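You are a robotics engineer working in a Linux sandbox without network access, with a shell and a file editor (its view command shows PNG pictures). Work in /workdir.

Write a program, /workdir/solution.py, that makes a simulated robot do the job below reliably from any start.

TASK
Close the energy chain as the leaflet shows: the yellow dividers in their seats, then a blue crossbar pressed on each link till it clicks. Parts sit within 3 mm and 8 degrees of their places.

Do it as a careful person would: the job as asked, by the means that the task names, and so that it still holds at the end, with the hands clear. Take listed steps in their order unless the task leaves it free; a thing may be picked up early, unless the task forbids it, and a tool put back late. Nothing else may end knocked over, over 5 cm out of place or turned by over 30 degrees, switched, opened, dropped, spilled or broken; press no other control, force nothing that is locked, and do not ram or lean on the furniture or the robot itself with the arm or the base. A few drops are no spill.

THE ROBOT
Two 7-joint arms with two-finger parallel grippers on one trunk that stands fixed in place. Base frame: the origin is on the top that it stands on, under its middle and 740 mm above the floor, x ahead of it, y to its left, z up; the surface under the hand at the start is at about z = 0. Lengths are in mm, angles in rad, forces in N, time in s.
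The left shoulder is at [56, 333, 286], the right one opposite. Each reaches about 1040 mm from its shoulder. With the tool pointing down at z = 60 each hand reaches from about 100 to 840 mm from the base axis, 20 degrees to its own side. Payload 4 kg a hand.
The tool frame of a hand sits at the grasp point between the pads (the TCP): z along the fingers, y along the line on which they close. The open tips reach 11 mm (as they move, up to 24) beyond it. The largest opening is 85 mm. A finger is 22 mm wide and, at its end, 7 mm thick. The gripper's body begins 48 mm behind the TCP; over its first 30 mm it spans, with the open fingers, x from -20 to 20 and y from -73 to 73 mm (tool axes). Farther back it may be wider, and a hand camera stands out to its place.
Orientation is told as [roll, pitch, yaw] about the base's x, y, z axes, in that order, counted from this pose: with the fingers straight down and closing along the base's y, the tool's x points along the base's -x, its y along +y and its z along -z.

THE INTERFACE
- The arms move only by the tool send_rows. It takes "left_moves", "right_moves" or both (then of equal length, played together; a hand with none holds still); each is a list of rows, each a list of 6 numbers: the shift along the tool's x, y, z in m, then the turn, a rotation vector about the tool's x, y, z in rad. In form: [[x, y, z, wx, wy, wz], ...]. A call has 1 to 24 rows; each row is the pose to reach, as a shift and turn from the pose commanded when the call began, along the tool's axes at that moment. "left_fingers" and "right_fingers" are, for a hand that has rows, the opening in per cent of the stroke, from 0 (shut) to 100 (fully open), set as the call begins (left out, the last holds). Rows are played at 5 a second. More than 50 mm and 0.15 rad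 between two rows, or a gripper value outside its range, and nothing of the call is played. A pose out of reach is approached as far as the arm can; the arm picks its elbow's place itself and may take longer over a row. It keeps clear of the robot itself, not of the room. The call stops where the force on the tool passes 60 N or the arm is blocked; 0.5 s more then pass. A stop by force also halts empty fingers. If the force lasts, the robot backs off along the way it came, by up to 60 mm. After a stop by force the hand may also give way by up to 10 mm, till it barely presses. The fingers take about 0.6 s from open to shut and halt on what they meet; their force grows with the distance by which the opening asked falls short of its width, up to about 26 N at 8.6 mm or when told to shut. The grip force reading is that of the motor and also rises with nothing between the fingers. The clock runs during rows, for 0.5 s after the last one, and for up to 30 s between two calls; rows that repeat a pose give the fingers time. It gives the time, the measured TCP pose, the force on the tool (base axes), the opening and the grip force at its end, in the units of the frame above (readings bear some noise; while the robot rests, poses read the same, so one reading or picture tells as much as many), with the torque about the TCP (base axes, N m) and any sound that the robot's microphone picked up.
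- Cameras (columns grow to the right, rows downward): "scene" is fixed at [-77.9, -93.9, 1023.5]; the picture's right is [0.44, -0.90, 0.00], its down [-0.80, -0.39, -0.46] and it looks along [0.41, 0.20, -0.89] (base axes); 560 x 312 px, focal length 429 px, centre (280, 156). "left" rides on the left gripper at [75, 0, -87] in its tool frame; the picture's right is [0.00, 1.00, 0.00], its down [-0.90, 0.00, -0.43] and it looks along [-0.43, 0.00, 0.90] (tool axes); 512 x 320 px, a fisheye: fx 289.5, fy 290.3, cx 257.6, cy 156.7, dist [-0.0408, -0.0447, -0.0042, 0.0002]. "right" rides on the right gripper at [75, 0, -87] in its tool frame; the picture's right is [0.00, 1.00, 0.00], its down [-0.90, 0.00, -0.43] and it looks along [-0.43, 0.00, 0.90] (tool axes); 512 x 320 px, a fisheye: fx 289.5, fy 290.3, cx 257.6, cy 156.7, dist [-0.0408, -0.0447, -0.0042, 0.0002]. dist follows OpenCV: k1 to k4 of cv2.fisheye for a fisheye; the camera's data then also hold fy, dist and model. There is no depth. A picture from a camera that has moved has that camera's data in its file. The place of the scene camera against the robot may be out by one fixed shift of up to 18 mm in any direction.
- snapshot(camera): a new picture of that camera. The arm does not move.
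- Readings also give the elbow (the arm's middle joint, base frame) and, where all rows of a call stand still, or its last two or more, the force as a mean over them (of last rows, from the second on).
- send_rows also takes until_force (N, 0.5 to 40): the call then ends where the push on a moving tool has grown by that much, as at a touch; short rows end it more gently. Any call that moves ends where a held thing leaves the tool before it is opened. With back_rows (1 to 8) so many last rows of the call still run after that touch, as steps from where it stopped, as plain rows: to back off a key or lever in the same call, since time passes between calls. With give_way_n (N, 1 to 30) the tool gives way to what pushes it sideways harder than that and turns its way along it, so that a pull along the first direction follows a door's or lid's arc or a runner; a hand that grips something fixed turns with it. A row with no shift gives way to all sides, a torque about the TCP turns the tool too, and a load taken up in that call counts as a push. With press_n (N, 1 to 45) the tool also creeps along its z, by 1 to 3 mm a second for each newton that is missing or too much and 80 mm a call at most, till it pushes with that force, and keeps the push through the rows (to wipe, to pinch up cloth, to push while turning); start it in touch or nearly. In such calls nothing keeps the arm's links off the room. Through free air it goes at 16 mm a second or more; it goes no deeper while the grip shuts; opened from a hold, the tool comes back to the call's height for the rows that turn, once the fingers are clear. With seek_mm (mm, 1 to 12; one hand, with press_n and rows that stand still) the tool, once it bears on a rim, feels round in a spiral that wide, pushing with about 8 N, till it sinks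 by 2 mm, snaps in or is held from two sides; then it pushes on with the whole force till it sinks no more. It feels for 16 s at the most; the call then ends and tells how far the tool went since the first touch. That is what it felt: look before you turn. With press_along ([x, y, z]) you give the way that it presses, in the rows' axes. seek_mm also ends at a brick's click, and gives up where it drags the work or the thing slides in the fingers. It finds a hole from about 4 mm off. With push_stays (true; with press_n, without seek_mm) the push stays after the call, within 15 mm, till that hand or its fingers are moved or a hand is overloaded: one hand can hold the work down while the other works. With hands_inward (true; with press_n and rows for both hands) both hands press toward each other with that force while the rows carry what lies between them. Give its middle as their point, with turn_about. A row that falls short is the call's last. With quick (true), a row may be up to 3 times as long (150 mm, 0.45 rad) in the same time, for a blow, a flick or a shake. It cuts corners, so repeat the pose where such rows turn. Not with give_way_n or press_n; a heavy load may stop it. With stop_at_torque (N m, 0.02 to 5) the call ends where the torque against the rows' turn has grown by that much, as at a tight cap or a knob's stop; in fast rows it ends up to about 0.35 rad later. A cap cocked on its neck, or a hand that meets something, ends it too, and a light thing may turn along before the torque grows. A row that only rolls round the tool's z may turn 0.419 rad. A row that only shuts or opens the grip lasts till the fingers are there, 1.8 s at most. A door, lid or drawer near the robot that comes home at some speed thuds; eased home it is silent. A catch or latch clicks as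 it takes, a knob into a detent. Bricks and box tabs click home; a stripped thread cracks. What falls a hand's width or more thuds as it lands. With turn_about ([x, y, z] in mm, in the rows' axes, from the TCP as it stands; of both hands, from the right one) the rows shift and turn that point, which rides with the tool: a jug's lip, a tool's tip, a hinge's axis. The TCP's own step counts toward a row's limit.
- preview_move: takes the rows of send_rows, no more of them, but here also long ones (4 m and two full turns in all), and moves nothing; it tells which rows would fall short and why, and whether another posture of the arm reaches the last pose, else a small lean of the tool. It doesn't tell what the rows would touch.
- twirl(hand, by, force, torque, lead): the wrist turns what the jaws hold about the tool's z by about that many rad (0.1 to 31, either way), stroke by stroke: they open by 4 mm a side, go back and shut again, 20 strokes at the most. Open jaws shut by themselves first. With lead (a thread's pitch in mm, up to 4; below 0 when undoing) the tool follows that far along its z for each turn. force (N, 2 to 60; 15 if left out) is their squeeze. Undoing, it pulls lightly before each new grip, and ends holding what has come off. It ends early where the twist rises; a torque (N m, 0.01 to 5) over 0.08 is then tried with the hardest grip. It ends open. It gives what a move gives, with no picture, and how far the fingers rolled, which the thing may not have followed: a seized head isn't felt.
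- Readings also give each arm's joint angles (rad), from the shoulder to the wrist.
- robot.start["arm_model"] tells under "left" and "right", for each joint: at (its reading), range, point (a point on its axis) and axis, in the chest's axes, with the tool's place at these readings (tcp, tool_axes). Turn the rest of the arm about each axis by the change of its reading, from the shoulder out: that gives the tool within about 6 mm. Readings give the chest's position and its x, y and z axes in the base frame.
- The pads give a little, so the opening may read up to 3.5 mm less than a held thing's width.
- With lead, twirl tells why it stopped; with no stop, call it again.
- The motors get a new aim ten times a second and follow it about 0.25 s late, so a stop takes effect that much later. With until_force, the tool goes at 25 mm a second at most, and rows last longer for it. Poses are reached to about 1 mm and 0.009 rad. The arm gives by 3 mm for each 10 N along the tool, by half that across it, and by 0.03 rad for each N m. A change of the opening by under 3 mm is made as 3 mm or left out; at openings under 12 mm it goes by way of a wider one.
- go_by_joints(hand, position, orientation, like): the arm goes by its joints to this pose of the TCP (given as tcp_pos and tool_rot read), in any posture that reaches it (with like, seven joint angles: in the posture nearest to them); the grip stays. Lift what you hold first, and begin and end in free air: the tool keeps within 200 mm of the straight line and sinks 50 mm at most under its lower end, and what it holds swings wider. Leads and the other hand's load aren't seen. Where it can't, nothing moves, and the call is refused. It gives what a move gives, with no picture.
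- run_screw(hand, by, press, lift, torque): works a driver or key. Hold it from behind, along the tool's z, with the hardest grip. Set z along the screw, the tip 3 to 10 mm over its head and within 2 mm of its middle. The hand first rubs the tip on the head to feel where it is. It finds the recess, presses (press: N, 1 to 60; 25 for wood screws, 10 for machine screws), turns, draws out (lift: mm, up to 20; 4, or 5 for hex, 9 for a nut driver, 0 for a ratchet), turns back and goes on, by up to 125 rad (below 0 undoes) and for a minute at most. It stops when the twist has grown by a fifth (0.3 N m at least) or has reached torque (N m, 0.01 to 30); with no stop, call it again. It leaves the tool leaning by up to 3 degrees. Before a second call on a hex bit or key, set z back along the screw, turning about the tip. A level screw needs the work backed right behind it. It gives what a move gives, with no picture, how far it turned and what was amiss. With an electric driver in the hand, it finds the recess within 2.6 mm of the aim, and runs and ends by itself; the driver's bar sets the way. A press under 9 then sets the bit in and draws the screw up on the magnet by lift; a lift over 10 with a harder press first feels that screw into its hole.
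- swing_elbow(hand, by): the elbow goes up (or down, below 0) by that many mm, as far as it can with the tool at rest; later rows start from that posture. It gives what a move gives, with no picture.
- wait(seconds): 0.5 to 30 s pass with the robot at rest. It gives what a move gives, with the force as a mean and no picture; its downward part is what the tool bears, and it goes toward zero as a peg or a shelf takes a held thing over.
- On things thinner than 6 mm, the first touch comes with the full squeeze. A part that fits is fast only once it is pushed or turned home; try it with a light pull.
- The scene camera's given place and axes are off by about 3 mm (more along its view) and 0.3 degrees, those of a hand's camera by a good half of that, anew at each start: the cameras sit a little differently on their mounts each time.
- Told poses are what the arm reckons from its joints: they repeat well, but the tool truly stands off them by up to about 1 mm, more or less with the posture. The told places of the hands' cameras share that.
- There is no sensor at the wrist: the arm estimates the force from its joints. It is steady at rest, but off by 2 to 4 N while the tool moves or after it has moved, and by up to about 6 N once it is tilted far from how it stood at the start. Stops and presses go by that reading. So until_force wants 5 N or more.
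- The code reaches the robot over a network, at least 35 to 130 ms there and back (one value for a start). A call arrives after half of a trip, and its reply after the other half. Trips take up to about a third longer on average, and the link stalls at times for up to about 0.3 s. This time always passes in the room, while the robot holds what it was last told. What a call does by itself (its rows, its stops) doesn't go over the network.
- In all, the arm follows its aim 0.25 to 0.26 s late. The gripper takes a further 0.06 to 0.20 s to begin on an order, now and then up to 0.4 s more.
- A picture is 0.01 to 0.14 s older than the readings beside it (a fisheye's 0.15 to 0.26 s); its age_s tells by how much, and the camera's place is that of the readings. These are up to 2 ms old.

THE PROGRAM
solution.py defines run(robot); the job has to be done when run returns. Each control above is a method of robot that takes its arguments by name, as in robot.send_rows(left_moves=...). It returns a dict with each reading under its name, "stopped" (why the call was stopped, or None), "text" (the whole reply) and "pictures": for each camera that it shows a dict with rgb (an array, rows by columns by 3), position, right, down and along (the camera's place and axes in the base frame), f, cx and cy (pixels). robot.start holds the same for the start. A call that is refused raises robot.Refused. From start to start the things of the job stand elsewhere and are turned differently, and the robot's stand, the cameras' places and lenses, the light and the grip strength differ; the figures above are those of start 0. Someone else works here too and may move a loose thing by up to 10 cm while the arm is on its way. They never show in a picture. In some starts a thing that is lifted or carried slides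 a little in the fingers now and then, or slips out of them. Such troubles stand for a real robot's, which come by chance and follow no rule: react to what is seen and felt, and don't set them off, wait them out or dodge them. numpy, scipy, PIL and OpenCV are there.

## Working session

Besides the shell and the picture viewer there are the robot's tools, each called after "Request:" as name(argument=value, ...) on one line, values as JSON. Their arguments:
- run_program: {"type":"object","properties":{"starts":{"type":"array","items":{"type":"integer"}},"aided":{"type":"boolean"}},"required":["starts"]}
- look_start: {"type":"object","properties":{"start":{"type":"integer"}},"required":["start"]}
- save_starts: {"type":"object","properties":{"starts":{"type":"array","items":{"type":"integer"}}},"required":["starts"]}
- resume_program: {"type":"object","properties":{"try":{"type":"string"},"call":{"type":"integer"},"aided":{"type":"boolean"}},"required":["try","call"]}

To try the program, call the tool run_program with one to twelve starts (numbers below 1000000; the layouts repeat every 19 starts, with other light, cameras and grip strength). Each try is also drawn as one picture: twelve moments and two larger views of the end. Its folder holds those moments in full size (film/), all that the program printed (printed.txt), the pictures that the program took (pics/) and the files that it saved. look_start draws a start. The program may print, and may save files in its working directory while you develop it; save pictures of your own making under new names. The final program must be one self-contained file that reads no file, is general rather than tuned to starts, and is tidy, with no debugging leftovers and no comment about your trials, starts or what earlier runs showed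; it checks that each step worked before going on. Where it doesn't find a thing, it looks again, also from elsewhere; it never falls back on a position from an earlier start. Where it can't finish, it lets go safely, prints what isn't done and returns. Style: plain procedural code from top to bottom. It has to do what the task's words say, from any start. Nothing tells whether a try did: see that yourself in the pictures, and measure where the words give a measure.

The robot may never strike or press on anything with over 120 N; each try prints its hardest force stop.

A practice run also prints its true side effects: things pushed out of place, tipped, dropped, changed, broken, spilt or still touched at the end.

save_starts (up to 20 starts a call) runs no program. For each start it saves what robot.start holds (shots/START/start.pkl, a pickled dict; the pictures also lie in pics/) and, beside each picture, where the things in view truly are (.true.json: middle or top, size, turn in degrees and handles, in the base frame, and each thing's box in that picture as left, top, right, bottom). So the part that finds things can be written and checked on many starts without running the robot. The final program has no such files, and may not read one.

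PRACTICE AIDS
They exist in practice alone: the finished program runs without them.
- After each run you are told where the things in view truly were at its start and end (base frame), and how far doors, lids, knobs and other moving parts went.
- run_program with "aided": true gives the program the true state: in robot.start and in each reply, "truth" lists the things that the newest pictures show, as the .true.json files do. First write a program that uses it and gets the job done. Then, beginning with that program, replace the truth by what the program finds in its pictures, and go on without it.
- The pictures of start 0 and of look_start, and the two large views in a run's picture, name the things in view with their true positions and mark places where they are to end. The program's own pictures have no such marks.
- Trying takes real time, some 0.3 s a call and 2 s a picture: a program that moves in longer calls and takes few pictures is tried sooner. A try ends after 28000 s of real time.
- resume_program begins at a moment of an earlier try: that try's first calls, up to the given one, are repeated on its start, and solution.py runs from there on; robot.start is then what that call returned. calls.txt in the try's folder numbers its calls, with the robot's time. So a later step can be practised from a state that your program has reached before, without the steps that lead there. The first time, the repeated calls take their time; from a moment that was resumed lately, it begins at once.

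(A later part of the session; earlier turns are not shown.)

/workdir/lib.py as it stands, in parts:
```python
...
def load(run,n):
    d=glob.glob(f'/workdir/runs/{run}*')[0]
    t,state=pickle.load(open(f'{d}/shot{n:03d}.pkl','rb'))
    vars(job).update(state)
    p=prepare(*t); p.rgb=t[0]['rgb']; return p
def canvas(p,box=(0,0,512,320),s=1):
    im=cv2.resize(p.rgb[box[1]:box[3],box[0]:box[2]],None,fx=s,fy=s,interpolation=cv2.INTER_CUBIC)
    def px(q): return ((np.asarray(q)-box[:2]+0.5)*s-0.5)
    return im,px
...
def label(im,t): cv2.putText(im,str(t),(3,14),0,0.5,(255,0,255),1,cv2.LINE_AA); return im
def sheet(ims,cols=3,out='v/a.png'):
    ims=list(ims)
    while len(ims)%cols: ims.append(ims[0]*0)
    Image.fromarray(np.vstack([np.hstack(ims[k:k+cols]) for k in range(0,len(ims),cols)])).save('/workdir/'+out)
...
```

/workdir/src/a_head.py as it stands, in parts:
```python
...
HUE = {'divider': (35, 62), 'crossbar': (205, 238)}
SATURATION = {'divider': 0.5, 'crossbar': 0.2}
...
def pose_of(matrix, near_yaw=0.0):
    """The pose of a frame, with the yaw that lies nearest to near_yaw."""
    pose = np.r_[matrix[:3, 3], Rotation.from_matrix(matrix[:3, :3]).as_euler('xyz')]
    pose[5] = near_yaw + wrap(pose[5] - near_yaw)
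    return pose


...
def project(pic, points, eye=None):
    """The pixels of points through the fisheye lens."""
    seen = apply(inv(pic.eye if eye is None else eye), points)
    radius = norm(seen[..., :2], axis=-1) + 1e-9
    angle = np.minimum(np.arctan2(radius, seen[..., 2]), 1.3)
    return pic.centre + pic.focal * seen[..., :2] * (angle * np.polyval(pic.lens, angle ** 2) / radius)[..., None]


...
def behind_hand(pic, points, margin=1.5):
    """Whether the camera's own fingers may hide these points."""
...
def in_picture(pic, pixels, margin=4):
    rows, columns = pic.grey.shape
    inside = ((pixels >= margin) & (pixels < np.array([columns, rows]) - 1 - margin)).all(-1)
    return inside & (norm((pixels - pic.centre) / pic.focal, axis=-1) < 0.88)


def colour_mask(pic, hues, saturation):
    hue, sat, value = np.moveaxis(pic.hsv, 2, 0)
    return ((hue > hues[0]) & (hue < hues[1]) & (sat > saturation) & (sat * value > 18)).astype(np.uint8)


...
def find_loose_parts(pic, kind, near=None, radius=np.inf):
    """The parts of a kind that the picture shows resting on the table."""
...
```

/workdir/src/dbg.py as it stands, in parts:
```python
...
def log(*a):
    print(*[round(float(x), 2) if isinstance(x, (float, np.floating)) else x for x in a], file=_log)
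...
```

Request:
run_program(starts=[1,2,3,4,5,7,8,9])

```text
start 1: the program ran to its end; ended at 378 s after 278 calls; force stops 0; side effects: none; picture: runs/010_start1/film.png
truly, at the start (base frame, mm): chain divider middle [166.0, 166.0, 15.0], turned 108.0 degrees; chain divider middle [211.0, 211.0, 15.0], turned -158.0 degrees; chain divider middle [401.0, 311.0, 15.0], turned 166.0 degrees; chain divider middle [391.0, -160.0, 15.0], turned -86.0 degrees; chain divider middle [210.0, 284.0, 15.0], turned 121.0 degrees; chain divider middle [316.0, -94.0, 15.0], turned -36.0 degrees; crossbar middle [451.0, 211.0, 8.0], turned -128.0 degrees; crossbar middle [392.0, 447.0, 8.0], turned 149.0 degrees; crossbar middle [463.0, 336.0, 8.0], turned -151.0 degrees; crossbar middle [456.0, 108.0, 8.0], turned -26.0 degrees; crossbar middle [497.0, -86.0, 8.0], turned -120.0 degrees; crossbar middle [127.0, 80.0, 8.0], turned -53.0 degrees; tension spring middle [435.0, -205.0, 12.0], turned -90.0 degrees; energy chain leaflet middle [614.0, 181.0, 133.0], turned -87.0 degrees; tension spring middle [380.0, -205.0, 12.0], turned -90.0 degrees; tension spring middle [435.0, -260.0, 12.0], turned -90.0 degrees
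truly, at the end (base frame, mm): chain divider middle [297.0, 183.0, 28.0], turned 90.0 degrees; chain divider middle [323.0, 293.0, 28.0], turned -90.0 degrees; chain divider middle [323.0, 182.0, 28.0], turned 90.0 degrees; chain divider middle [297.0, 73.0, 28.0], turned -90.0 degrees; chain divider middle [296.0, 292.0, 28.0], turned -90.0 degrees; chain divider middle [324.0, 73.0, 28.0], turned -90.0 degrees; crossbar middle [310.0, 293.0, 43.0], turned -90.0 degrees; crossbar middle [310.0, 183.0, 43.0], turned 90.0 degrees; crossbar middle [310.0, 238.0, 43.0], turned -90.0 degrees; crossbar middle [310.0, 128.0, 43.0], turned -90.0 degrees; crossbar middle [310.0, 18.0, 43.0], turned -90.0 degrees; crossbar middle [310.0, 73.0, 43.0], turned -90.0 degrees; spacer bush middle [310.0, -205.0, 8.0], turned -90.0 degrees; spacer bush middle [255.0, -205.0, 8.0], turned -90.0 degrees; tension spring middle [380.0, -205.0, 12.0], turned -90.0 degrees; steel tension disc middle [403.0, -423.0, 38.0], turned -90.0 degrees
Done

start 2: the program ran to its end; ended at 373 s after 270 calls; force stops 0; side effects: none; picture: runs/010_start2/film.png
truly, at the start (base frame, mm): chain divider middle [548.0, 529.0, 15.0], turned 10.0 degrees; chain divider middle [366.0, -71.0, 15.0], turned 86.0 degrees; chain divider middle [514.0, 487.0, 15.0], turned -84.0 degrees; chain divider middle [212.0, -32.0, 15.0], turned -149.0 degrees; chain divider middle [410.0, 362.0, 15.0], turned -174.0 degrees; chain divider middle [419.0, 69.0, 15.0], turned 98.0 degrees; crossbar middle [411.0, 450.0, 8.0], turned 170.0 degrees; crossbar middle [96.0, 460.0, 8.0], turned 175.0 degrees; crossbar middle [195.0, 365.0, 8.0], turned -116.0 degrees; crossbar middle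 [342.0, 543.0, 8.0], turned -163.0 degrees; crossbar middle [119.0, 180.0, 8.0], turned 9.0 degrees; crossbar middle [191.0, 193.0, 8.0], turned 25.0 degrees; tension spring middle [380.0, -105.0, 12.0], turned -90.0 degrees; energy chain leaflet middle [591.0, 219.0, 133.0], turned -85.0 degrees; tension spring middle [435.0, -105.0, 12.0], turned -90.0 degrees; spacer bush middle [310.0, -105.0, 8.0], turned -90.0 degrees
truly, at the end (base frame, mm): chain divider middle [323.0, 172.0, 28.0], turned -90.0 degrees; chain divider middle [297.0, 393.0, 28.0], turned -90.0 degrees; chain divider middle [297.0, 283.0, 28.0], turned -90.0 degrees; chain divider middle [323.0, 392.0, 28.0], turned 90.0 degrees; chain divider middle [323.0, 282.0, 28.0], turned 90.0 degrees; crossbar middle [310.0, 393.0, 43.0], turned -90.0 degrees; crossbar middle [310.0, 173.0, 43.0], turned 90.0 degrees; crossbar middle [310.0, 283.0, 43.0], turned -90.0 degrees; crossbar middle [310.0, 338.0, 43.0], turned -90.0 degrees; crossbar middle [310.0, 118.0, 43.0], turned -90.0 degrees; crossbar middle [310.0, 228.0, 43.0], turned -90.0 degrees; spacer bush middle [310.0, -105.0, 8.0], turned -90.0 degrees; tension spring middle [380.0, -105.0, 12.0], turned -90.0 degrees; spacer bush middle [255.0, -105.0, 8.0], turned -90.0 degrees; energy chain leaflet middle [591.0, 219.0, 133.0], turned -85.0 degrees; tension spring middle [435.0, -105.0, 12.0], turned -90.0 degrees
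Done

start 3: the program ran to its end; ended at 190 s after 147 calls; force stops 0; side effects: none; picture: runs/010_start3/film.png
truly, at the start (base frame, mm): chain divider middle [133.0, 124.0, 15.0], turned 47.0 degrees; chain divider middle [440.0, -9.0, 15.0], turned 33.0 degrees; chain divider middle [415.0, 400.0, 15.0], turned -23.0 degrees; chain divider middle [245.0, -193.0, 15.0], turned 149.0 degrees; chain divider middle [129.0, 166.0, 15.0], turned -143.0 degrees; chain divider middle [66.0, -61.0, 15.0], turned -78.0 degrees; crossbar middle [286.0, 373.0, 8.0], turned 165.0 degrees; crossbar middle [403.0, 269.0, 8.0], turned 54.0 degrees; crossbar middle [421.0, 165.0, 8.0], turned -117.0 degrees; crossbar middle [397.0, 63.0, 8.0], turned 68.0 degrees; crossbar middle [384.0, -88.0, 8.0], turned 5.0 degrees; crossbar middle [426.0, -177.0, 8.0], turned 107.0 degrees; energy chain leaflet middle [580.0, 114.0, 133.0], turned -90.0 degrees; cone dish middle [460.0, 526.0, 11.0], turned -90.0 degrees; tension spring middle [385.0, -255.0, 12.0], turned -90.0 degrees; tension spring middle [330.0, -255.0, 12.0], turned -90.0 degrees
truly, at the end (base frame, mm): crossbar middle [286.0, 373.0, 8.0], turned 165.0 degrees; crossbar middle [403.0, 269.0, 8.0], turned 54.0 degrees; crossbar middle [421.0, 165.0, 8.0], turned -117.0 degrees; crossbar middle [397.0, 63.0, 8.0], turned 68.0 degrees; crossbar middle [384.0, -88.0, 8.0], turned 5.0 degrees; crossbar middle [426.0, -177.0, 8.0], turned 107.0 degrees; tension spring middle [385.0, -310.0, 12.0], turned -90.0 degrees; tension spring middle [385.0, -255.0, 12.0], turned -90.0 degrees; tension spring middle [330.0, -310.0, 12.0], turned -90.0 degrees; tension spring middle [330.0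, -255.0, 12.0], turned -90.0 degrees; steel tension disc middle [353.0, -409.0, 38.0], turned -90.0 degrees; brass tension disc middle [417.0, -409.0, 38.0], turned -90.0 degrees; spacer bush middle [260.0, -310.0, 8.0], turned -90.0 degrees; spacer bush middle [260.0, -255.0, 8.0], turned -90.0 degrees; steel tension disc middle [353.0, -473.0, 38.0], turned -90.0 degrees; brass tension disc middle [417.0, -473.0, 38.0], turned -90.0 degrees
Not done: divider 6 and all that follows it.

start 4: the program ran to its end; ended at 137 s after 106 calls; force stops 0; side effects: none; picture: runs/010_start4/film.png
truly, at the start (base frame, mm): chain divider middle [143.0, 314.0, 15.0], turned -61.0 degrees; chain divider middle [410.0, 176.0, 15.0], turned 61.0 degrees; chain divider middle [410.0, 607.0, 15.0], turned -37.0 degrees; chain divider middle [415.0, 249.0, 15.0], turned -151.0 degrees; chain divider middle [180.0, 612.0, 15.0], turned -115.0 degrees; chain divider middle [346.0, 26.0, 15.0], turned 50.0 degrees; crossbar middle [113.0, 545.0, 8.0], turned 116.0 degrees; crossbar middle [468.0, 397.0, 8.0], turned 11.0 degrees; crossbar middle [190.0, 487.0, 8.0], turned -169.0 degrees; crossbar middle [465.0, 303.0, 8.0], turned -82.0 degrees; crossbar middle [97.0, 226.0, 8.0], turned -94.0 degrees; crossbar middle [407.0, 62.0, 8.0], turned 165.0 degrees; tension spring middle [380.0, -5.0, 12.0], turned -90.0 degrees; tension spring middle [435.0, -5.0, 12.0], turned -90.0 degrees; tension spring middle [380.0, -60.0, 12.0], turned -90.0 degrees; spacer bush middle [310.0, -5.0, 8.0], turned -90.0 degrees
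truly, at the end (base frame, mm): chain divider middle [143.0, 314.0, 15.0], turned -61.0 degrees; chain divider middle [410.0, 176.0, 15.0], turned 61.0 degrees; chain divider middle [323.0, 493.0, 28.0], turned 90.0 degrees; chain divider middle [323.0, 383.0, 28.0], turned 90.0 degrees; chain divider middle [346.0, 26.0, 15.0], turned 50.0 degrees; crossbar middle [113.0, 545.0, 8.0], turned 116.0 degrees; crossbar middle [468.0, 397.0, 8.0], turned 11.0 degrees; crossbar middle [190.0, 487.0, 8.0], turned -169.0 degrees; crossbar middle [465.0, 303.0, 8.0], turned -82.0 degrees; crossbar middle [97.0, 226.0, 8.0], turned -94.0 degrees; crossbar middle [407.0, 62.0, 8.0], turned 165.0 degrees; tension spring middle [435.0, -60.0, 12.0], turned -90.0 degrees; tension spring middle [380.0, -60.0, 12.0], turned -90.0 degrees; tension spring middle [435.0, -5.0, 12.0], turned -90.0 degrees; tension spring middle [380.0, -5.0, 12.0], turned -90.0 degrees; steel tension disc middle [403.0, -159.0, 38.0], turned -90.0 degrees
Not done: divider 4 and all that follows it.

start 5: the program ran to its end; ended at 141 s after 105 calls; force stops 0; side effects: none; picture: runs/010_start5/film.png
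truly, at the start (base frame, mm): chain divider middle [92.0, 256.0, 15.0], turned 137.0 degrees; chain divider middle [101.0, 3.0, 15.0], turned -5.0 degrees; chain divider middle [144.0, 34.0, 15.0], turned 106.0 degrees; chain divider middle [238.0, -152.0, 15.0], turned 73.0 degrees; chain divider middle [410.0, 201.0, 15.0], turned 1.0 degrees; chain divider middle [456.0, 74.0, 15.0], turned 28.0 degrees; crossbar middle [400.0, 253.0, 8.0], turned -87.0 degrees; crossbar middle [100.0, 110.0, 8.0], turned -116.0 degrees; crossbar middle [397.0, 142.0, 8.0], turned 89.0 degrees; crossbar middle [301.0, 359.0, 8.0], turned -144.0 degrees; crossbar middle [394.0, 308.0, 8.0], turned -83.0 degrees; crossbar middle [387.0, 50.0, 8.0], turned -40.0 degrees; thumb nut middle [425.0, 633.0, 10.0], turned -90.0 degrees; cone dish middle [460.0, 526.0, 11.0], turned -90.0 degrees; energy chain leaflet middle [579.0, 105.0, 133.0], turned -90.0 degrees; cone dish middle [325.0, 526.0, 11.0], turned -90.0 degrees
truly, at the end (base frame, mm): chain divider middle [103.0, 230.0, 5.0], turned -18.0 degrees; chain divider middle [273.0, 243.0, 28.0], turned -90.0 degrees; chain divider middle [201.0, 140.0, 21.0], turned 98.0 degrees; chain divider middle [238.0, -152.0, 15.0], turned 73.0 degrees; chain divider middle [247.0, 243.0, 28.0], turned 90.0 degrees; chain divider middle [456.0, 74.0, 15.0], turned 28.0 degrees; crossbar middle [400.0, 253.0, 8.0], turned -87.0 degrees; crossbar middle [100.0, 110.0, 8.0], turned -116.0 degrees; crossbar middle [397.0, 142.0, 8.0], turned 89.0 degrees; crossbar middle [301.0, 359.0, 8.0], turned -144.0 degrees; crossbar middle [394.0, 308.0, 8.0], turned -83.0 degrees; crossbar middle [387.0, 50.0, 8.0], turned -40.0 degrees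; energy chain leaflet middle [579.0, 105.0, 133.0], turned -90.0 degrees; steel tension disc middle [353.0, -409.0, 38.0], turned -90.0 degrees; brass tension disc middle [417.0, -409.0, 38.0], turned -90.0 degrees; steel tension disc middle [353.0, -473.0, 38.0], turned -90.0 degrees
Not done: divider 3 and all that follows it.

start 7: the program ran to its end; ended at 317 s after 252 calls; force stops 0; side effects: none; picture: runs/010_start7/film.png
truly, at the start (base frame, mm): chain divider middle [92.0, 685.0, 15.0], turned 0.0 degrees; chain divider middle [124.0, 438.0, 15.0], turned 62.0 degrees; chain divider middle [303.0, 719.0, 15.0], turned 149.0 degrees; chain divider middle [325.0, 199.0, 15.0], turned 108.0 degrees; chain divider middle [114.0, 611.0, 15.0], turned -67.0 degrees; chain divider middle [164.0, 149.0, 15.0], turned -38.0 degrees; crossbar middle [530.0, 714.0, 8.0], turned 77.0 degrees; crossbar middle [416.0, 684.0, 8.0], turned 68.0 degrees; crossbar middle [446.0, 525.0, 8.0], turned -74.0 degrees; crossbar middle [167.0, 529.0, 8.0], turned 109.0 degrees; crossbar middle [483.0, 183.0, 8.0], turned 32.0 degrees; crossbar middle [455.0, 430.0, 8.0], turned 114.0 degrees; steel tension disc middle [403.0, -59.0, 38.0], turned -90.0 degrees; brass tension disc middle [467.0, -59.0, 38.0], turned -90.0 degrees; steel tension disc middle [403.0, -123.0, 38.0], turned -90.0 degrees; tension spring middle [380.0, 40.0, 12.0], turned -90.0 degrees
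truly, at the end (base frame, mm): chain divider middle [323.0, 372.0, 28.0], turned -90.0 degrees; chain divider middle [297.0, 483.0, 28.0], turned 90.0 degrees; chain divider middle [297.0, 593.0, 28.0], turned 90.0 degrees; chain divider middle [323.0, 592.0, 28.0], turned -90.0 degrees; chain divider middle [323.0, 483.0, 28.0], turned -90.0 degrees; chain divider middle [297.0, 372.0, 28.0], turned 90.0 degrees; crossbar middle [310.0, 317.0, 43.0], turned -90.0 degrees; crossbar middle [310.0, 537.0, 43.0], turned 90.0 degrees; crossbar middle [310.0, 427.0, 43.0], turned -90.0 degrees; crossbar middle [310.0, 482.0, 43.0], turned 90.0 degrees; crossbar middle [310.0, 372.0, 43.0], turned 90.0 degrees; crossbar middle [310.0, 592.0, 43.0], turned 90.0 degrees; spacer bush middle [310.0, 95.0, 8.0], turned -90.0 degrees; spacer bush middle [255.0, 95.0, 8.0], turned -90.0 degrees; tension spring middle [380.0, 95.0, 12.0], turned -90.0 degrees; tension spring middle [435.0, 95.0, 12.0], turned -90.0 degrees
Done

start 8: the program ran to its end; ended at 363 s after 281 calls; force stops 0; side effects: none; picture: runs/010_start8/film.png
truly, at the start (base frame, mm): chain divider middle [325.0, 316.0, 15.0], turned 138.0 degrees; chain divider middle [345.0, 21.0, 15.0], turned 143.0 degrees; chain divider middle [328.0, 397.0, 15.0], turned 86.0 degrees; chain divider middle [290.0, 192.0, 15.0], turned -101.0 degrees; chain divider middle [276.0, 385.0, 15.0], turned -173.0 degrees; chain divider middle [49.0, -85.0, 15.0], turned -22.0 degrees; crossbar middle [94.0, 158.0, 8.0], turned 116.0 degrees; crossbar middle [54.0, 237.0, 8.0], turned 127.0 degrees; crossbar middle [180.0, 419.0, 8.0], turned 96.0 degrees; crossbar middle [347.0, 129.0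, 8.0], turned -78.0 degrees; crossbar middle [356.0, 72.0, 8.0], turned -72.0 degrees; crossbar middle [348.0, -122.0, 8.0], turned 136.0 degrees; energy chain leaflet middle [528.0, 155.0, 133.0], turned -89.0 degrees; cone dish middle [410.0, 576.0, 11.0], turned -90.0 degrees; thumb nut middle [375.0, 683.0, 10.0], turned -90.0 degrees; thumb nut middle [375.0, 743.0, 10.0], turned -90.0 degrees
truly, at the end (base frame, mm): chain divider middle [223.0, 293.0, 28.0], turned 90.0 degrees; chain divider middle [197.0, 183.0, 28.0], turned 90.0 degrees; chain divider middle [197.0, 73.0, 28.0], turned 90.0 degrees; chain divider middle [223.0, 73.0, 28.0], turned -90.0 degrees; chain divider middle [223.0, 182.0, 28.0], turned 90.0 degrees; chain divider middle [197.0, 293.0, 28.0], turned -90.0 degrees; crossbar middle [210.0, 292.0, 43.0], turned 90.0 degrees; crossbar middle [210.0, 182.0, 43.0], turned 90.0 degrees; crossbar middle [210.0, 237.0, 43.0], turned 89.0 degrees; crossbar middle [210.0, 127.0, 43.0], turned -90.0 degrees; crossbar middle [210.0, 72.0, 43.0], turned -90.0 degrees; crossbar middle [210.0, 17.0, 43.0], turned 90.0 degrees; spacer bush middle [210.0, -205.0, 8.0], turned -90.0 degrees; spacer bush middle [155.0, -205.0, 8.0], turned -90.0 degrees; tension spring middle [280.0, -205.0, 12.0], turned -90.0 degrees; tension spring middle [335.0, -205.0, 12.0], turned -90.0 degrees
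Done

start 9: the program ran to its end; ended at 79 s after 61 calls; force stops 0; side effects: none; picture: runs/010_start9/film.png
truly, at the start (base frame, mm): chain divider middle [343.0, 268.0, 15.0], turned -105.0 degrees; chain divider middle [78.0, -39.0, 15.0], turned -27.0 degrees; chain divider middle [166.0, 291.0, 15.0], turned -73.0 degrees; chain divider middle [240.0, -86.0, 15.0], turned 124.0 degrees; chain divider middle [408.0, 246.0, 15.0], turned 140.0 degrees; chain divider middle [177.0, 162.0, 15.0], turned 104.0 degrees; crossbar middle [441.0, 362.0, 8.0], turned 37.0 degrees; crossbar middle [367.0, 390.0, 8.0], turned -178.0 degrees; crossbar middle [415.0, 148.0, 8.0], turned -49.0 degrees; crossbar middle [114.0, 29.0, 8.0], turned -140.0 degrees; crossbar middle [307.0, -108.0, 8.0], turned -40.0 degrees; crossbar middle [413.0, 53.0, 8.0], turned 101.0 degrees; energy chain leaflet middle [574.0, 69.0, 133.0], turned -91.0 degrees; cone dish middle [460.0, 576.0, 11.0], turned -90.0 degrees; cone dish middle [325.0, 576.0, 11.0], turned -90.0 degrees; thumb nut middle [425.0, 683.0, 10.0], turned -90.0 degrees
truly, at the end (base frame, mm): chain divider middle [273.0, 293.0, 28.0], turned -90.0 degrees; chain divider middle [78.0, -39.0, 15.0], turned -27.0 degrees; chain divider middle [166.0, 291.0, 15.0], turned -73.0 degrees; chain divider middle [240.0, -86.0, 15.0], turned 124.0 degrees; chain divider middle [432.0, 276.0, 5.0], turned 139.0 degrees; chain divider middle [177.0, 162.0, 15.0], turned 104.0 degrees; crossbar middle [441.0, 362.0, 8.0], turned 37.0 degrees; crossbar middle [367.0, 390.0, 8.0], turned -178.0 degrees; crossbar middle [415.0, 148.0, 8.0], turned -49.0 degrees; crossbar middle [114.0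, 29.0, 8.0], turned -140.0 degrees; crossbar middle [307.0, -108.0, 8.0], turned -40.0 degrees; crossbar middle [413.0, 53.0, 8.0], turned 101.0 degrees; energy chain leaflet middle [574.0, 69.0, 133.0], turned -91.0 degrees; thread guide bar middle [170.0, 868.0, 18.0], turned -90.0 degrees; cone dish middle [190.0, 576.0, 11.0], turned -90.0 degrees; cone dish middle [460.0, 576.0, 11.0], turned -90.0 degrees
Not done: divider 2 and all that follows it.
```

```bash
cd /workdir; for d in runs/010_*; do echo $d; grep -c "^short" $d/log.txt; grep "SEEK\|LOST\|RELAY\|NOT ST\|NEW SUR\|putting\|preview\|clicked False\|left the\|thud" $d/log.txt | cut -c1-220 | head -14; done
```

```text
runs/010_start1
13
SEEK short 0.85 [-2.29 -1.42]
SEEK short 2.66 [0.75 1.37]
SEEK short 1.9 [1.29 0.78]
runs/010_start2
12
runs/010_start3
5
   #89 send l t=116.4 n=13  [374.8 240.6 109.4] [-0.009, -0.004, 2.168] F [1.  2.9 1.6] w 0.0 27.0 STOP ['stopped in row 7 (left hand): the held thing left the tool']
LOST divider [374.8  240.6  109.4   -0.01  -0.     2.17]
NOT STANDING on edge [777.43  99.46   8.13  -2.44   1.57   0.  ]
RELAY [135.92 104.32  -0.18   0.     0.     1.57]
NOT STANDING on edge [777.43  99.46   8.13  -2.44   1.57   0.  ]
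RELAY [135.92 104.32  -0.18   0.     0.     1.57]
NOT STANDING on edge [777.43  99.46   8.13  -2.44   1.57   0.  ]
RELAY [135.92 104.32  -0.18   0.     0.     1.57]
NOT STANDING on edge [777.43  99.46   8.13  -2.44   1.57   0.  ]
RELAY [135.92 104.32  -0.18   0.     0.     1.57]
NOT STANDING on edge [777.43  99.46   8.13  -2.44   1.57   0.  ]
RELAY [135.92 104.32  -0.18   0.     0.     1.57]
runs/010_start4
3
RELAY [434.76 214.61  -0.09   0.     0.     0.  ]
   preview right right hand would fall short: row 18, 19, 20, 21 (row 18: the arm would meet the robot's body; short by 11.0 mm and 0.087 rad; no clear posture reaches the last pose from here; it does with the tool turne
   preview right right hand would fall short: row 18, 19, 20, 21 (row 18: the arm would meet the robot's body; short by 8.0 mm and 0.07 rad; no clear posture reaches the last pose from here; it does with the tool turned 
   preview right right hand would fall short: row 19, 20, 21, 22 (row 19: the arm would meet the robot's body; short by 7.0 mm and 0.087 rad; no clear posture reaches the last pose from here; it does with the tool turned
RELAY [434.76 214.61  -0.09   0.     0.     0.  ]
   preview right right hand would fall short: row 19, 20, 21, 22 (row 19: the arm would meet the robot's body; short by 10.0 mm and 0.07 rad; no clear posture reaches the last pose from here; it does with the tool turned
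   preview right right hand would fall short: row 20, 21, 22, 23 (row 20: the arm would meet the robot's body; short by 5.0 mm and 0.052 rad; no clear posture reaches the last pose from here; it does with the tool turned
   preview right right hand would fall short: row 21, 22, 23, 24 (row 21: the arm would meet the robot's body; short by 5.0 mm and 0.07 rad; no clear posture reaches the last pose from here; it does with the tool turned 
RELAY [434.1  494.61  -0.09   0.     0.     0.  ]
RELAY [434.1  494.61  -0.09   0.     0.     0.  ]
runs/010_start5
2
   #44 send r t=56.5 n=10  [247.6 204.1 107.4] [-0.005, 0.145, -1.517] F [ 0.  -1.7 -0.8] w 0.0 24.7 STOP ['stopped in row 7 (right hand): the held thing left the tool']
LOST divider [247.6  204.1  107.4   -0.01   0.14  -1.52]
   #89 send r t=116.0 n=21  [ 89.1 233.  109.9] [0.0, -0.448, 2.698] F [ 0.   0.  -1.1] w 0.0 25.4 STOP ['stopped in row 4 (right hand): the held thing left the tool']
LOST divider [ 89.1  233.   109.9    0.    -0.45  -3.59]
NOT STANDING flat [108.73 245.21   8.12   1.76   0.    -0.34]
NOT STANDING flat [108.73 245.21   8.12   1.76   0.    -0.34]
NOT STANDING flat [108.73 245.21   8.12   1.76   0.    -0.34]
RELAY [386.28 -34.3    0.39   0.     0.     1.57]
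NOT STANDING flat [108.73 245.21   8.12   1.76   0.    -0.34]
RELAY [386.28 -34.3    0.39   0.     0.     1.57]
NOT STANDING flat [108.73 245.21   8.12   1.76   0.    -0.34]
RELAY [386.28 -34.3    0.39   0.     0.     1.57]
runs/010_start7
12
runs/010_start8
12
runs/010_start9
1
NOT STANDING flat [156.78 289.38   7.12   1.76   0.    -1.24]
   #58 send r t=75.7 n=3  [407.6 246.4  86.8] [-0.003, -0.002, -0.698] F [ 1.2 -1.3 -0.8] w 0.0 25.0 STOP ['stopped in row 3 (right hand): the held thing left the tool']
LOST divider [407.6 246.4  86.8  -0.   -0.   -0.7]
NOT STANDING flat [421.81 265.95   7.18   1.76   0.     2.39]
RELAY [385.11 226.28  -0.22   0.     0.     1.57]
NOT STANDING flat [421.81 265.95   7.18   1.76   0.     2.39]
RELAY [385.11 226.28  -0.22   0.     0.     1.57]
NOT STANDING flat [421.81 265.95   7.18   1.76   0.     2.39]
RELAY [385.11 226.28  -0.22   0.     0.     1.57]
NOT STANDING flat [421.81 265.95   7.18   1.76   0.     2.39]
RELAY [385.11 226.28  -0.22   0.     0.     1.57]
```

```bash
cd /workdir && cat > stats.py <<'EOF'
import sys,re,glob
import numpy as np
np.set_printoptions(suppress=True,precision=2,linewidth=200)
def nums(s): return [float(x) for x in re.findall(r'-?\d+\.?\d*(?:e-?\d+)?',s.replace('float64',''))]
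for d in sorted(glob.glob(f'runs/{sys.argv[1]}_*')):
    L=open(d+'/log.txt').read().split('\n')
    print(d)
    for kind in ('divider','crossbar'):
        cl=[nums(l)[6:8] for l in L if l.startswith('close look '+kind) and len(nums(l))>7]
        if cl: print('  close',kind,'mis max',np.max(cl,0)[0],'ov min',np.min(cl,0)[1])
        ih=[l for l in L if l.startswith('in hand '+kind)]
        print('  inhand',kind,' '.join('None' if '] None 9' in l else '(%.1f %.1f %.1f %.2f|%.2f)'%tuple(np.array(nums(l))[[6,7,8,10,12]]) for l in ih))
        ih=[l for l in L if l.startswith('sits '+kind)]
        print('  sits',kind,' '.join('None' if 'None' in l else '(%.1f %.1f|%.2f)'%tuple(np.array(nums(l))[[0,1,6]]) for l in ih))
    print('  short',' '.join('%.1f'%nums(l)[0] for l in L if l.startswith(('short','SEEK'))))
EOF
python3 stats.py 010; grep -A12 "^bring divider \[14" runs/010_start4/log.txt | grep -v "^   #" | cut -c1-330 | head -8
```

```text
runs/010_start1
  close divider mis max 0.4 ov min 0.76
  inhand divider (-1.3 -0.9 0.0 -0.00|0.18) (-1.2 -0.5 -0.2 -0.00|0.12) (0.7 0.2 -0.8 0.00|0.22) (0.4 -0.8 0.4 0.00|0.18) (-0.8 -0.7 -0.6 -0.00|0.18) (0.4 -0.2 -0.1 0.00|0.40) (-0.0 -1.2 0.2 -0.00|0.48)
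  sits divider (-0.1 -0.2|0.33) (-1.0 1.1|0.34) (0.5 -0.8|0.47) (-0.1 0.5|0.30) (0.0 -0.8|0.45) (0.1 0.4|0.29)
  close crossbar mis max 0.54 ov min 0.92
  inhand crossbar (0.3 0.9 -3.2 0.00|0.20) (-0.3 -1.4 -0.9 -0.01|0.21) (-0.8 -1.2 -0.8 -0.01|0.18) (1.9 -1.4 -1.1 -0.01|0.19) (1.1 -1.1 -1.0 -0.01|0.16) (-2.9 -1.0 -1.5 -0.02|0.24)
  sits crossbar (0.8 0.2|0.28) (0.0 0.2|0.40) (-0.3 0.1|0.44) (-0.3 -0.1|0.36) (-0.0 -0.2|0.36) (-0.2 -0.1|0.42)
  short 0.3 5.2 0.8 0.2 1.2 3.2 2.7 2.8 1.9 1.2 0.4 -0.1 -0.2 -0.2 -0.4 -0.4
runs/010_start2
  close divider mis max 0.39 ov min 0.79
  inhand divider (0.0 0.6 -0.1 0.00|0.13) (-0.7 0.7 -0.9 -0.00|0.13) (-0.3 0.5 -0.4 -0.00|0.15) (0.4 -0.8 -0.6 -0.04|0.26) (0.6 0.4 -0.7 0.00|0.18) (0.1 0.6 -0.2 0.00|0.23)
  sits divider (0.1 -0.7|0.40) (0.6 0.4|0.37) (0.1 -0.4|0.39) (0.4 0.5|0.20) (0.3 -0.2|0.43) (0.2 0.1|0.35)
  close crossbar mis max 0.68 ov min 0.81
  inhand crossbar (1.4 -0.3 -0.5 -0.02|0.48) (-0.3 -1.2 -0.9 -0.01|0.20) (1.0 -0.7 -0.1 0.01|0.26) (1.2 0.3 -0.8 -0.01|0.39) (1.5 -0.8 0.9 -0.03|0.27) (0.7 -0.4 -0.6 -0.01|0.23)
  sits crossbar (-0.1 0.2|0.45) (-0.1 0.1|0.99) (-1.4 0.4|0.23) (-0.3 0.1|0.37) (-1.3 0.2|0.40) (0.2 0.3|0.28)
  short 0.5 -0.1 0.6 -0.3 -0.0 0.2 0.7 -0.1 1.0 0.1 1.8 0.1
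runs/010_start3
  close divider mis max 0.48 ov min 0.78
  inhand divider (0.5 0.5 0.1 0.00|0.10) (0.1 0.6 0.1 -0.00|0.20) (-0.1 -0.7 0.6 -0.00|0.09) (-0.4 -0.9 0.3 -0.00|0.29) (-1.3 -0.4 0.5 -0.00|0.17)
  sits divider (-0.0 -0.2|0.46) (-0.4 0.4|0.41) (-0.1 -0.3|0.42) (0.2 0.1|0.39) (0.8 -0.3|0.54)
  inhand crossbar 
  sits crossbar 
  short 1.0 1.0 1.2 1.1 1.0
runs/010_start4
  close divider mis max 0.31 ov min 0.82
  inhand divider (0.2 -0.4 -0.6 -0.02|0.11) (-1.4 -0.2 -0.7 -0.02|0.17) (1.0 0.8 0.1 0.00|0.65)
  sits divider (0.3 -0.1|0.33) (0.1 0.7|0.43) (0.8 -0.4|0.39)
  inhand crossbar 
  sits crossbar 
  short 0.3 0.5 0.7
runs/010_start5
  close divider mis max 0.37 ov min 0.76
  inhand divider (-1.8 0.3 -1.1 -0.04|0.12) (-0.4 -0.0 -1.0 -0.03|0.18)
  sits divider (0.4 -0.1|0.27) (-0.2 0.6|0.42)
  inhand crossbar 
  sits crossbar 
  short 0.0 0.3
runs/010_start7
  close divider mis max 0.36 ov min 0.75
  inhand divider (2.3 0.4 0.9 0.00|0.24) (0.4 0.6 -0.7 -0.02|0.17) (0.4 0.5 0.2 -0.02|0.16) (0.8 0.4 -1.2 0.01|0.14) (-0.9 -0.6 -0.3 -0.00|0.11) (-2.2 -0.3 -0.8 -0.00|0.09)
  sits divider (-0.2 -0.2|0.46) (-0.0 0.4|0.52) (0.2 -0.1|0.35) (-0.9 0.5|0.32) (0.2 -0.4|0.48) (-0.1 0.2|0.25)
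  close crossbar mis max 0.22 ov min 0.92
  inhand crossbar (0.1 1.3 -0.6 -0.00|0.19) (0.6 1.2 0.4 -0.04|0.44) (-0.4 1.5 -1.0 0.00|0.14) (-0.1 0.9 -0.8 -0.01|0.28) (2.1 1.1 -0.5 -0.01|0.18) (-1.0 1.3 -1.1 -0.01|0.17)
  sits crossbar (-0.1 -0.0|0.38) (-0.3 0.1|0.36) (-0.4 -0.1|0.29) (-0.1 -0.1|0.35) (-0.3 0.1|0.42) (0.0 0.2|0.38)
  short 1.8 0.3 1.1 0.2 0.4 0.1 -0.1 1.3 -0.2 -0.2 0.6 -0.5
runs/010_start8
  close divider mis max 0.28 ov min 0.8
  inhand divider (0.3 0.1 0.3 0.00|0.09) None (-0.3 0.3 -0.6 -0.00|0.19) (-0.4 -0.1 -0.3 -0.00|0.26) (0.3 0.3 -0.0 -0.01|0.13) (-0.1 0.2 -0.8 -0.03|0.18)
  sits divider (-0.3 -0.2|0.40) (0.2 0.2|0.19) (-0.1 -0.2|0.32) (-0.2 0.4|0.40) (-0.5 -0.1|0.34) (0.3 0.4|0.20)
  close crossbar mis max 0.5 ov min 0.92
  inhand crossbar (-3.4 1.0 -0.4 -0.01|0.19) (-0.0 0.9 -0.2 0.01|0.27) (1.0 -0.7 -0.7 0.00|0.13) (0.2 -0.5 -0.5 -0.00|0.14) (0.2 -0.5 -0.6 -0.00|0.19) (-0.4 0.6 -0.5 -0.01|0.18)
  sits crossbar (0.0 0.2|0.26) (-1.4 -0.1|0.51) (-0.4 0.2|0.31) (-0.1 0.0|0.37) (-0.3 0.2|0.36) (-0.1 0.1|0.42)
  short 1.1 0.7 0.3 0.6 0.6 -0.1 -0.0 0.8 0.0 0.4 0.0 0.4
runs/010_start9
  close divider mis max 0.24 ov min 0.81
  inhand divider (0.1 -0.4 0.1 -0.00|0.14)
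  sits divider (0.2 -0.1|0.40)
  inhand crossbar 
  sits crossbar 
  short 0.6
bring divider [142.38 313.31  -0.34   0.     0.     1.96] right 0.6 42.71
   [shot 18] right call 91
   [shot 19] right call 94
   [shot 20] right call 97
RELAY [434.76 214.61  -0.09   0.     0.     0.  ]
bring divider [142.38 313.31  -0.34   0.     0.     1.96] right -0.45 36.94
   preview right right hand would fall short: row 18, 19, 20, 21 (row 18: the arm would meet the robot's body; short by 11.0 mm and 0.087 rad; no clear posture reaches the last pose from here; it does with the tool turned by [-0.175, 0.436, 0.227] rad about the base axes)
   preview right right hand would fall short: row 18, 19, 20, 21 (row 18: the arm would meet the robot's body; short by 8.0 mm and 0.07 rad; no clear posture reaches the last pose from here; it does with the tool turned by [-0.175, 0.436, 0.227] rad about the base axes)
```

```bash
cd /workdir && for s in 3 5 9; do grep -B4 -A4 "LOST" runs/010_start$s/log.txt | cut -c1-190; echo; done | grep -v "^NOT\|^RELAY" | head -50; ls runs/010_start3/film; python3 - <<'EOF'
from lib import *
def last(run,k=1): return sorted(glob.glob(f'/workdir/runs/{run}/shot*.pkl'))
import re
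ims=[]
for s in (3,5,9):
    L=open(f'runs/010_start{s}/log.txt').read()
    for m in re.finditer(r'LOST.*?\[shot (\d+)\]',L,re.S):
        ims.append(label(canvas(load(f'010_start{s}',int(m.group(1))))[0],f'{s} {m.group(1)}'))
for s in (3,5):
    f=sorted(glob.glob(f'runs/010_start{s}/film/*'))[-1]
    ims.append(cv2.resize(np.array(Image.open(f).convert('RGB')),(512,320)))
sheet(ims)
EOF
```

```text
   #85 send l t=111.7 n=4 {'l_force': 8} [415.9 399.5  40.8] [0.0, -0.005, 2.757] F [1.3 2.3 2.4] w 19.6 0.0  
   #86 send l t=113.3 n=3 {'fingers': 0} [415.9 399.5  40.7] [0.002, -0.005, 2.759] F [1.4 2.3 2.3] w 3.8 28.7  
   #87 send l t=114.5 n=3  [415.6 398.6  86.7] [-0.004, 0.002, 2.759] F [ 2.   0.4 -1.2] w 3.8 28.9  
   #89 send l t=116.4 n=13  [374.8 240.6 109.4] [-0.009, -0.004, 2.168] F [1.  2.9 1.6] w 0.0 27.0 STOP ['stopped in row 7 (left hand): the held thing left the tool']
LOST divider [374.8  240.6  109.4   -0.01  -0.     2.17]
   #90 send l t=117.8 n=3 {'fingers': 15} [374.4 240.3 109.5] [-0.005, -0.002, 2.168] F [2.5 2.8 1.8] w 12.9 0.1  
   #91 send l t=119.4 n=5  [374.5 240.4 154.4] [-0.005, 0.0, 2.168] F [-0.3  1.7 -0.7] w 12.9 0.0  
   [shot 20] left call 92
bring divider [401.73 306.24  -0.24   0.     0.     2.32] left 0 0.67

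   #40 send r t=51.9 n=4 {'l_force': 8} [144.4  31.5  43.1] [-0.002, 0.152, -1.276] F [-1.2 -0.3  0. ] w 20.4 0.0  
   #41 send r t=53.3 n=3 {'fingers': 0} [144.6  31.6  43.1] [-0.001, 0.152, -1.285] F [-0.4 -0.5 -0.4] w 4.1 27.0  
   #42 send r t=54.5 n=3  [144.8  31.8  88.5] [0.007, 0.15, -1.276] F [ 1.1 -1.5 -0.9] w 4.1 27.0  
   #44 send r t=56.5 n=10  [247.6 204.1 107.4] [-0.005, 0.145, -1.517] F [ 0.  -1.7 -0.8] w 0.0 24.7 STOP ['stopped in row 7 (right hand): the held thing left the tool']
LOST divider [247.6  204.1  107.4   -0.01   0.14  -1.52]
   #45 send r t=57.9 n=3 {'fingers': 15} [247.6 204.1 107.7] [-0.003, 0.147, -1.515] F [ 0.  -1.5 -1.4] w 12.9 0.2  
   #46 send r t=59.3 n=4  [247.9 204.  152.7] [-0.003, 0.147, -1.515] F [-0.5 -1.4 -2.6] w 12.9 0.1  
   [shot 11] right call 47
bring divider [100.82   4.06   0.73   0.     0.     3.04] right 0.3 18.06
--
   #85 send r t=112.0 n=4 {'l_force': 8} [101.4 250.2  42.2] [-0.007, -0.452, 2.419] F [-0.2  0.3  0.5] w 20.1 0.0  
   #86 send r t=113.6 n=3 {'fingers': 0} [101.4 250.2  42.2] [-0.007, -0.452, 2.419] F [-0.2  0.3  0.7] w 4.1 27.0  
   #87 send r t=114.7 n=3  [101.  249.9  87.6] [0.0, -0.447, 2.416] F [-1.5 -1.7 -1.3] w 4.1 27.2  
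   #89 send r t=116.0 n=21  [ 89.1 233.  109.9] [0.0, -0.448, 2.698] F [ 0.   0.  -1.1] w 0.0 25.4 STOP ['stopped in row 4 (right hand): the held thing left the tool']
LOST divider [ 89.1  233.   109.9    0.    -0.45  -3.59]
   #90 send r t=117.6 n=3 {'fingers': 15} [ 88.8 232.8 109.5] [0.002, -0.448, 2.698] F [-0.3  0.3 -1.4] w 12.9 0.0  
   #91 send r t=119.2 n=5  [ 89.3 232.5 155.5] [0.002, -0.448, 2.698] F [ 0.8 -1.7 -1.3] w 12.9 0.0  
   [shot 19] right call 92

   #55 send r t=71.1 n=2  [407.4 247.   62.8] [-0.005, -0.002, -0.707] F [-0.2 -2.1  0.9] w 20.0 0.1  
   #56 send r t=72.8 n=4 {'l_force': 8} [408.3 246.7  41.4] [0.007, 0.002, -0.698] F [ 0.3 -1.6 -1.3] w 20.0 0.1  
   #57 send r t=74.4 n=3 {'fingers': 0} [408.3 246.8  41.4] [0.007, 0.002, -0.698] F [ 0.2 -1.7 -1.1] w 3.9 27.0  
   #58 send r t=75.7 n=3  [407.6 246.4  86.8] [-0.003, -0.002, -0.698] F [ 1.2 -1.3 -0.8] w 0.0 25.0 STOP ['stopped in row 3 (right hand): the held thing left the tool']
LOST divider [407.6 246.4  86.8  -0.   -0.   -0.7]
   #59 send r t=77.1 n=3 {'fingers': 15} [407.6 246.3  86.7] [-0.004, -0.002, -0.7] F [ 1.  -1.3 -0.9] w 12.9 0.2  
   #60 send r t=78.5 n=4  [407.3 246.6 132.3] [-0.004, -0.002, -0.698] F [ 0.1  0.  -0.4] w 12.9 0.0  
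   [shot 14] right call 61

00_0s.png
01_13s.png
02_33s.png
03_47s.png
04_64s.png
05_75s.png
06_94s.png
07_107s.png
08_126s.png
09_143s.png
10_171s.png
11_190s.png
```

View /workdir/v/a.png

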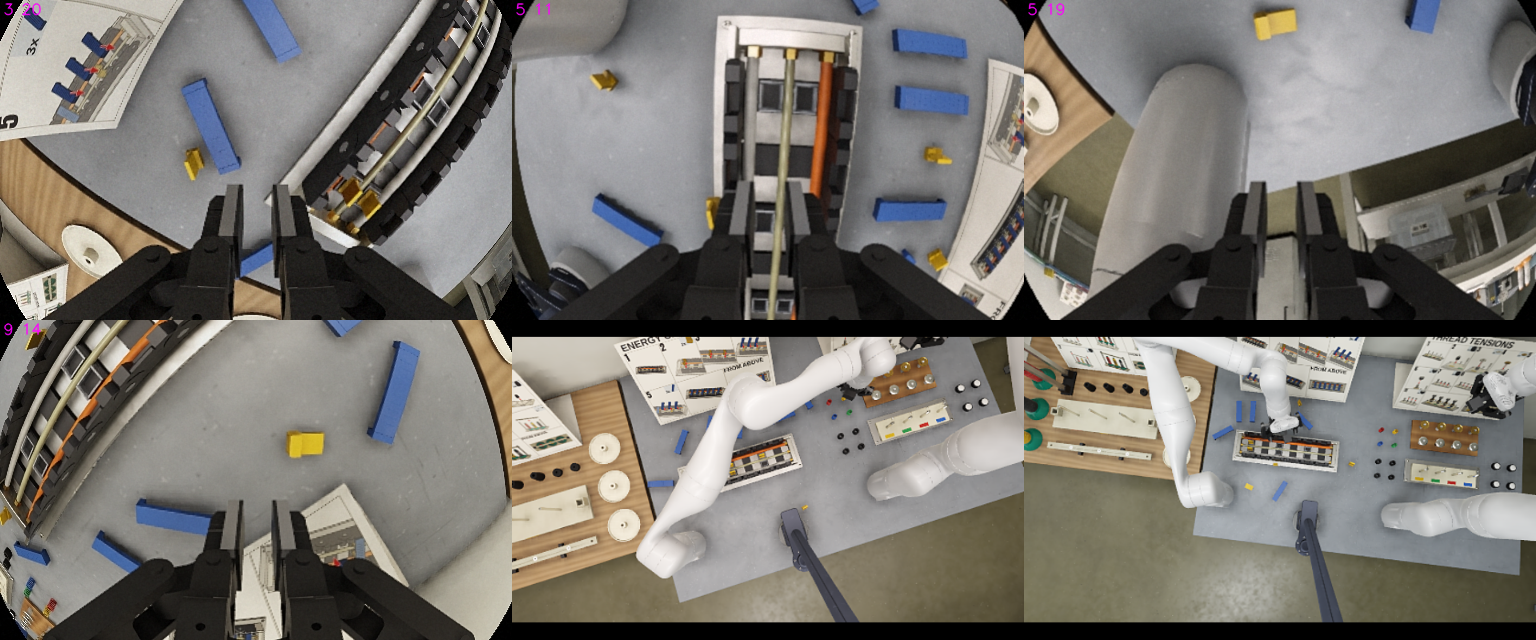

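```bash
cd /workdir && grep "^divider\|^crossbar" runs/010_start3/log.txt | cut -c1-100; cat > t4.py <<'EOF'
from lib import *
ims=[]
for n in (3,4,5):
    p=load('010_start3',n)
    q=project(p,np.array([66,-61,15.]))
    print(n,q,in_picture(p,q),behind_hand(p,np.array([[66,-61,15.]])))
    c=np.clip(q.astype(int)-40,0,(431,239)); box=(c[0],c[1],c[0]+80,c[1]+80)
    im,px=canvas(p,box,5); ims.append(im)
    m=colour_mask(p,HUE['divider'],SATURATION['divider'])[box[1]:box[3],box[0]:box[2]]
    ims.append(cv2.resize(np.dstack([m*255]*3),None,fx=5,fy=5,interpolation=0))
    for f in find_loose_parts(p,'divider',np.array([66,-61]),40): print(f.rest,pose_of(f.frame),f.misfit,f.overlap,f.whole)
    x,y=q.round().astype(int); print(p.hsv[y-1:y+2,x-1:x+2].reshape(-1,3).mean(0))
sheet(ims,6)
EOF
python3 t4.py
```

```text
divider standing [ 385.   -307.83    2.44] 0.75 0.69 0.74 1.95
divider standing [ 243.46 -190.22   -0.48] 0.29 0.53 0.58 0.08
divider standing [ 62.95 -58.72   1.58] 0.19 0.59 0.57 0.07
divider standing [130.24 128.9    0.82] 0.38 0.52 0.93 0.43
crossbar standing [ 425.72 -174.29    0.29] 0.22 0.84 -0.09 0.0
divider standing [126.96 163.02   0.65] 0.2 0.45 0.91 0.41
divider on edge [778.51 219.76   0.  ] 0.34 0.49 1.41 0.91
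crossbar standing [382.47 -84.66   1.65] 0.16 0.86 -0.23 0.0
divider standing [439.43  -5.35   0.52] 0.31 0.62 0.46 0.0
divider on edge [777.43  99.46   0.  ] 0.21 0.54 1.18 0.68
divider standing [416.9  398.75   2.75] 0.16 0.7 0.09 0.0
crossbar standing [394.78  66.11   2.75] 0.09 0.86 -0.28 0.0
crossbar standing [419.09 167.66   2.68] 0.22 0.88 -0.15 0.0
crossbar standing [403.34 268.28   2.52] 0.16 0.89 -0.24 0.0
crossbar standing [286.02 373.24   1.31] 0.17 0.85 -0.22 0.0
3 [99.78 51.11] True [False]
standing [ 66.61 -59.39   0.     0.     0.     1.87] 0.33387243848781284 0.5510204081632653 True
[ 43.11   0.78 142.64]
4 [ 91.33 150.29] True [False]
standing [ 66.35 -58.43   0.     0.     0.     1.56] 0.2098126857957313 0.5542857142857143 True
[ 43.96   0.78 150.19]
5 [ 98.74 250.15] True [ True]
[30.39  0.07 55.88]
```

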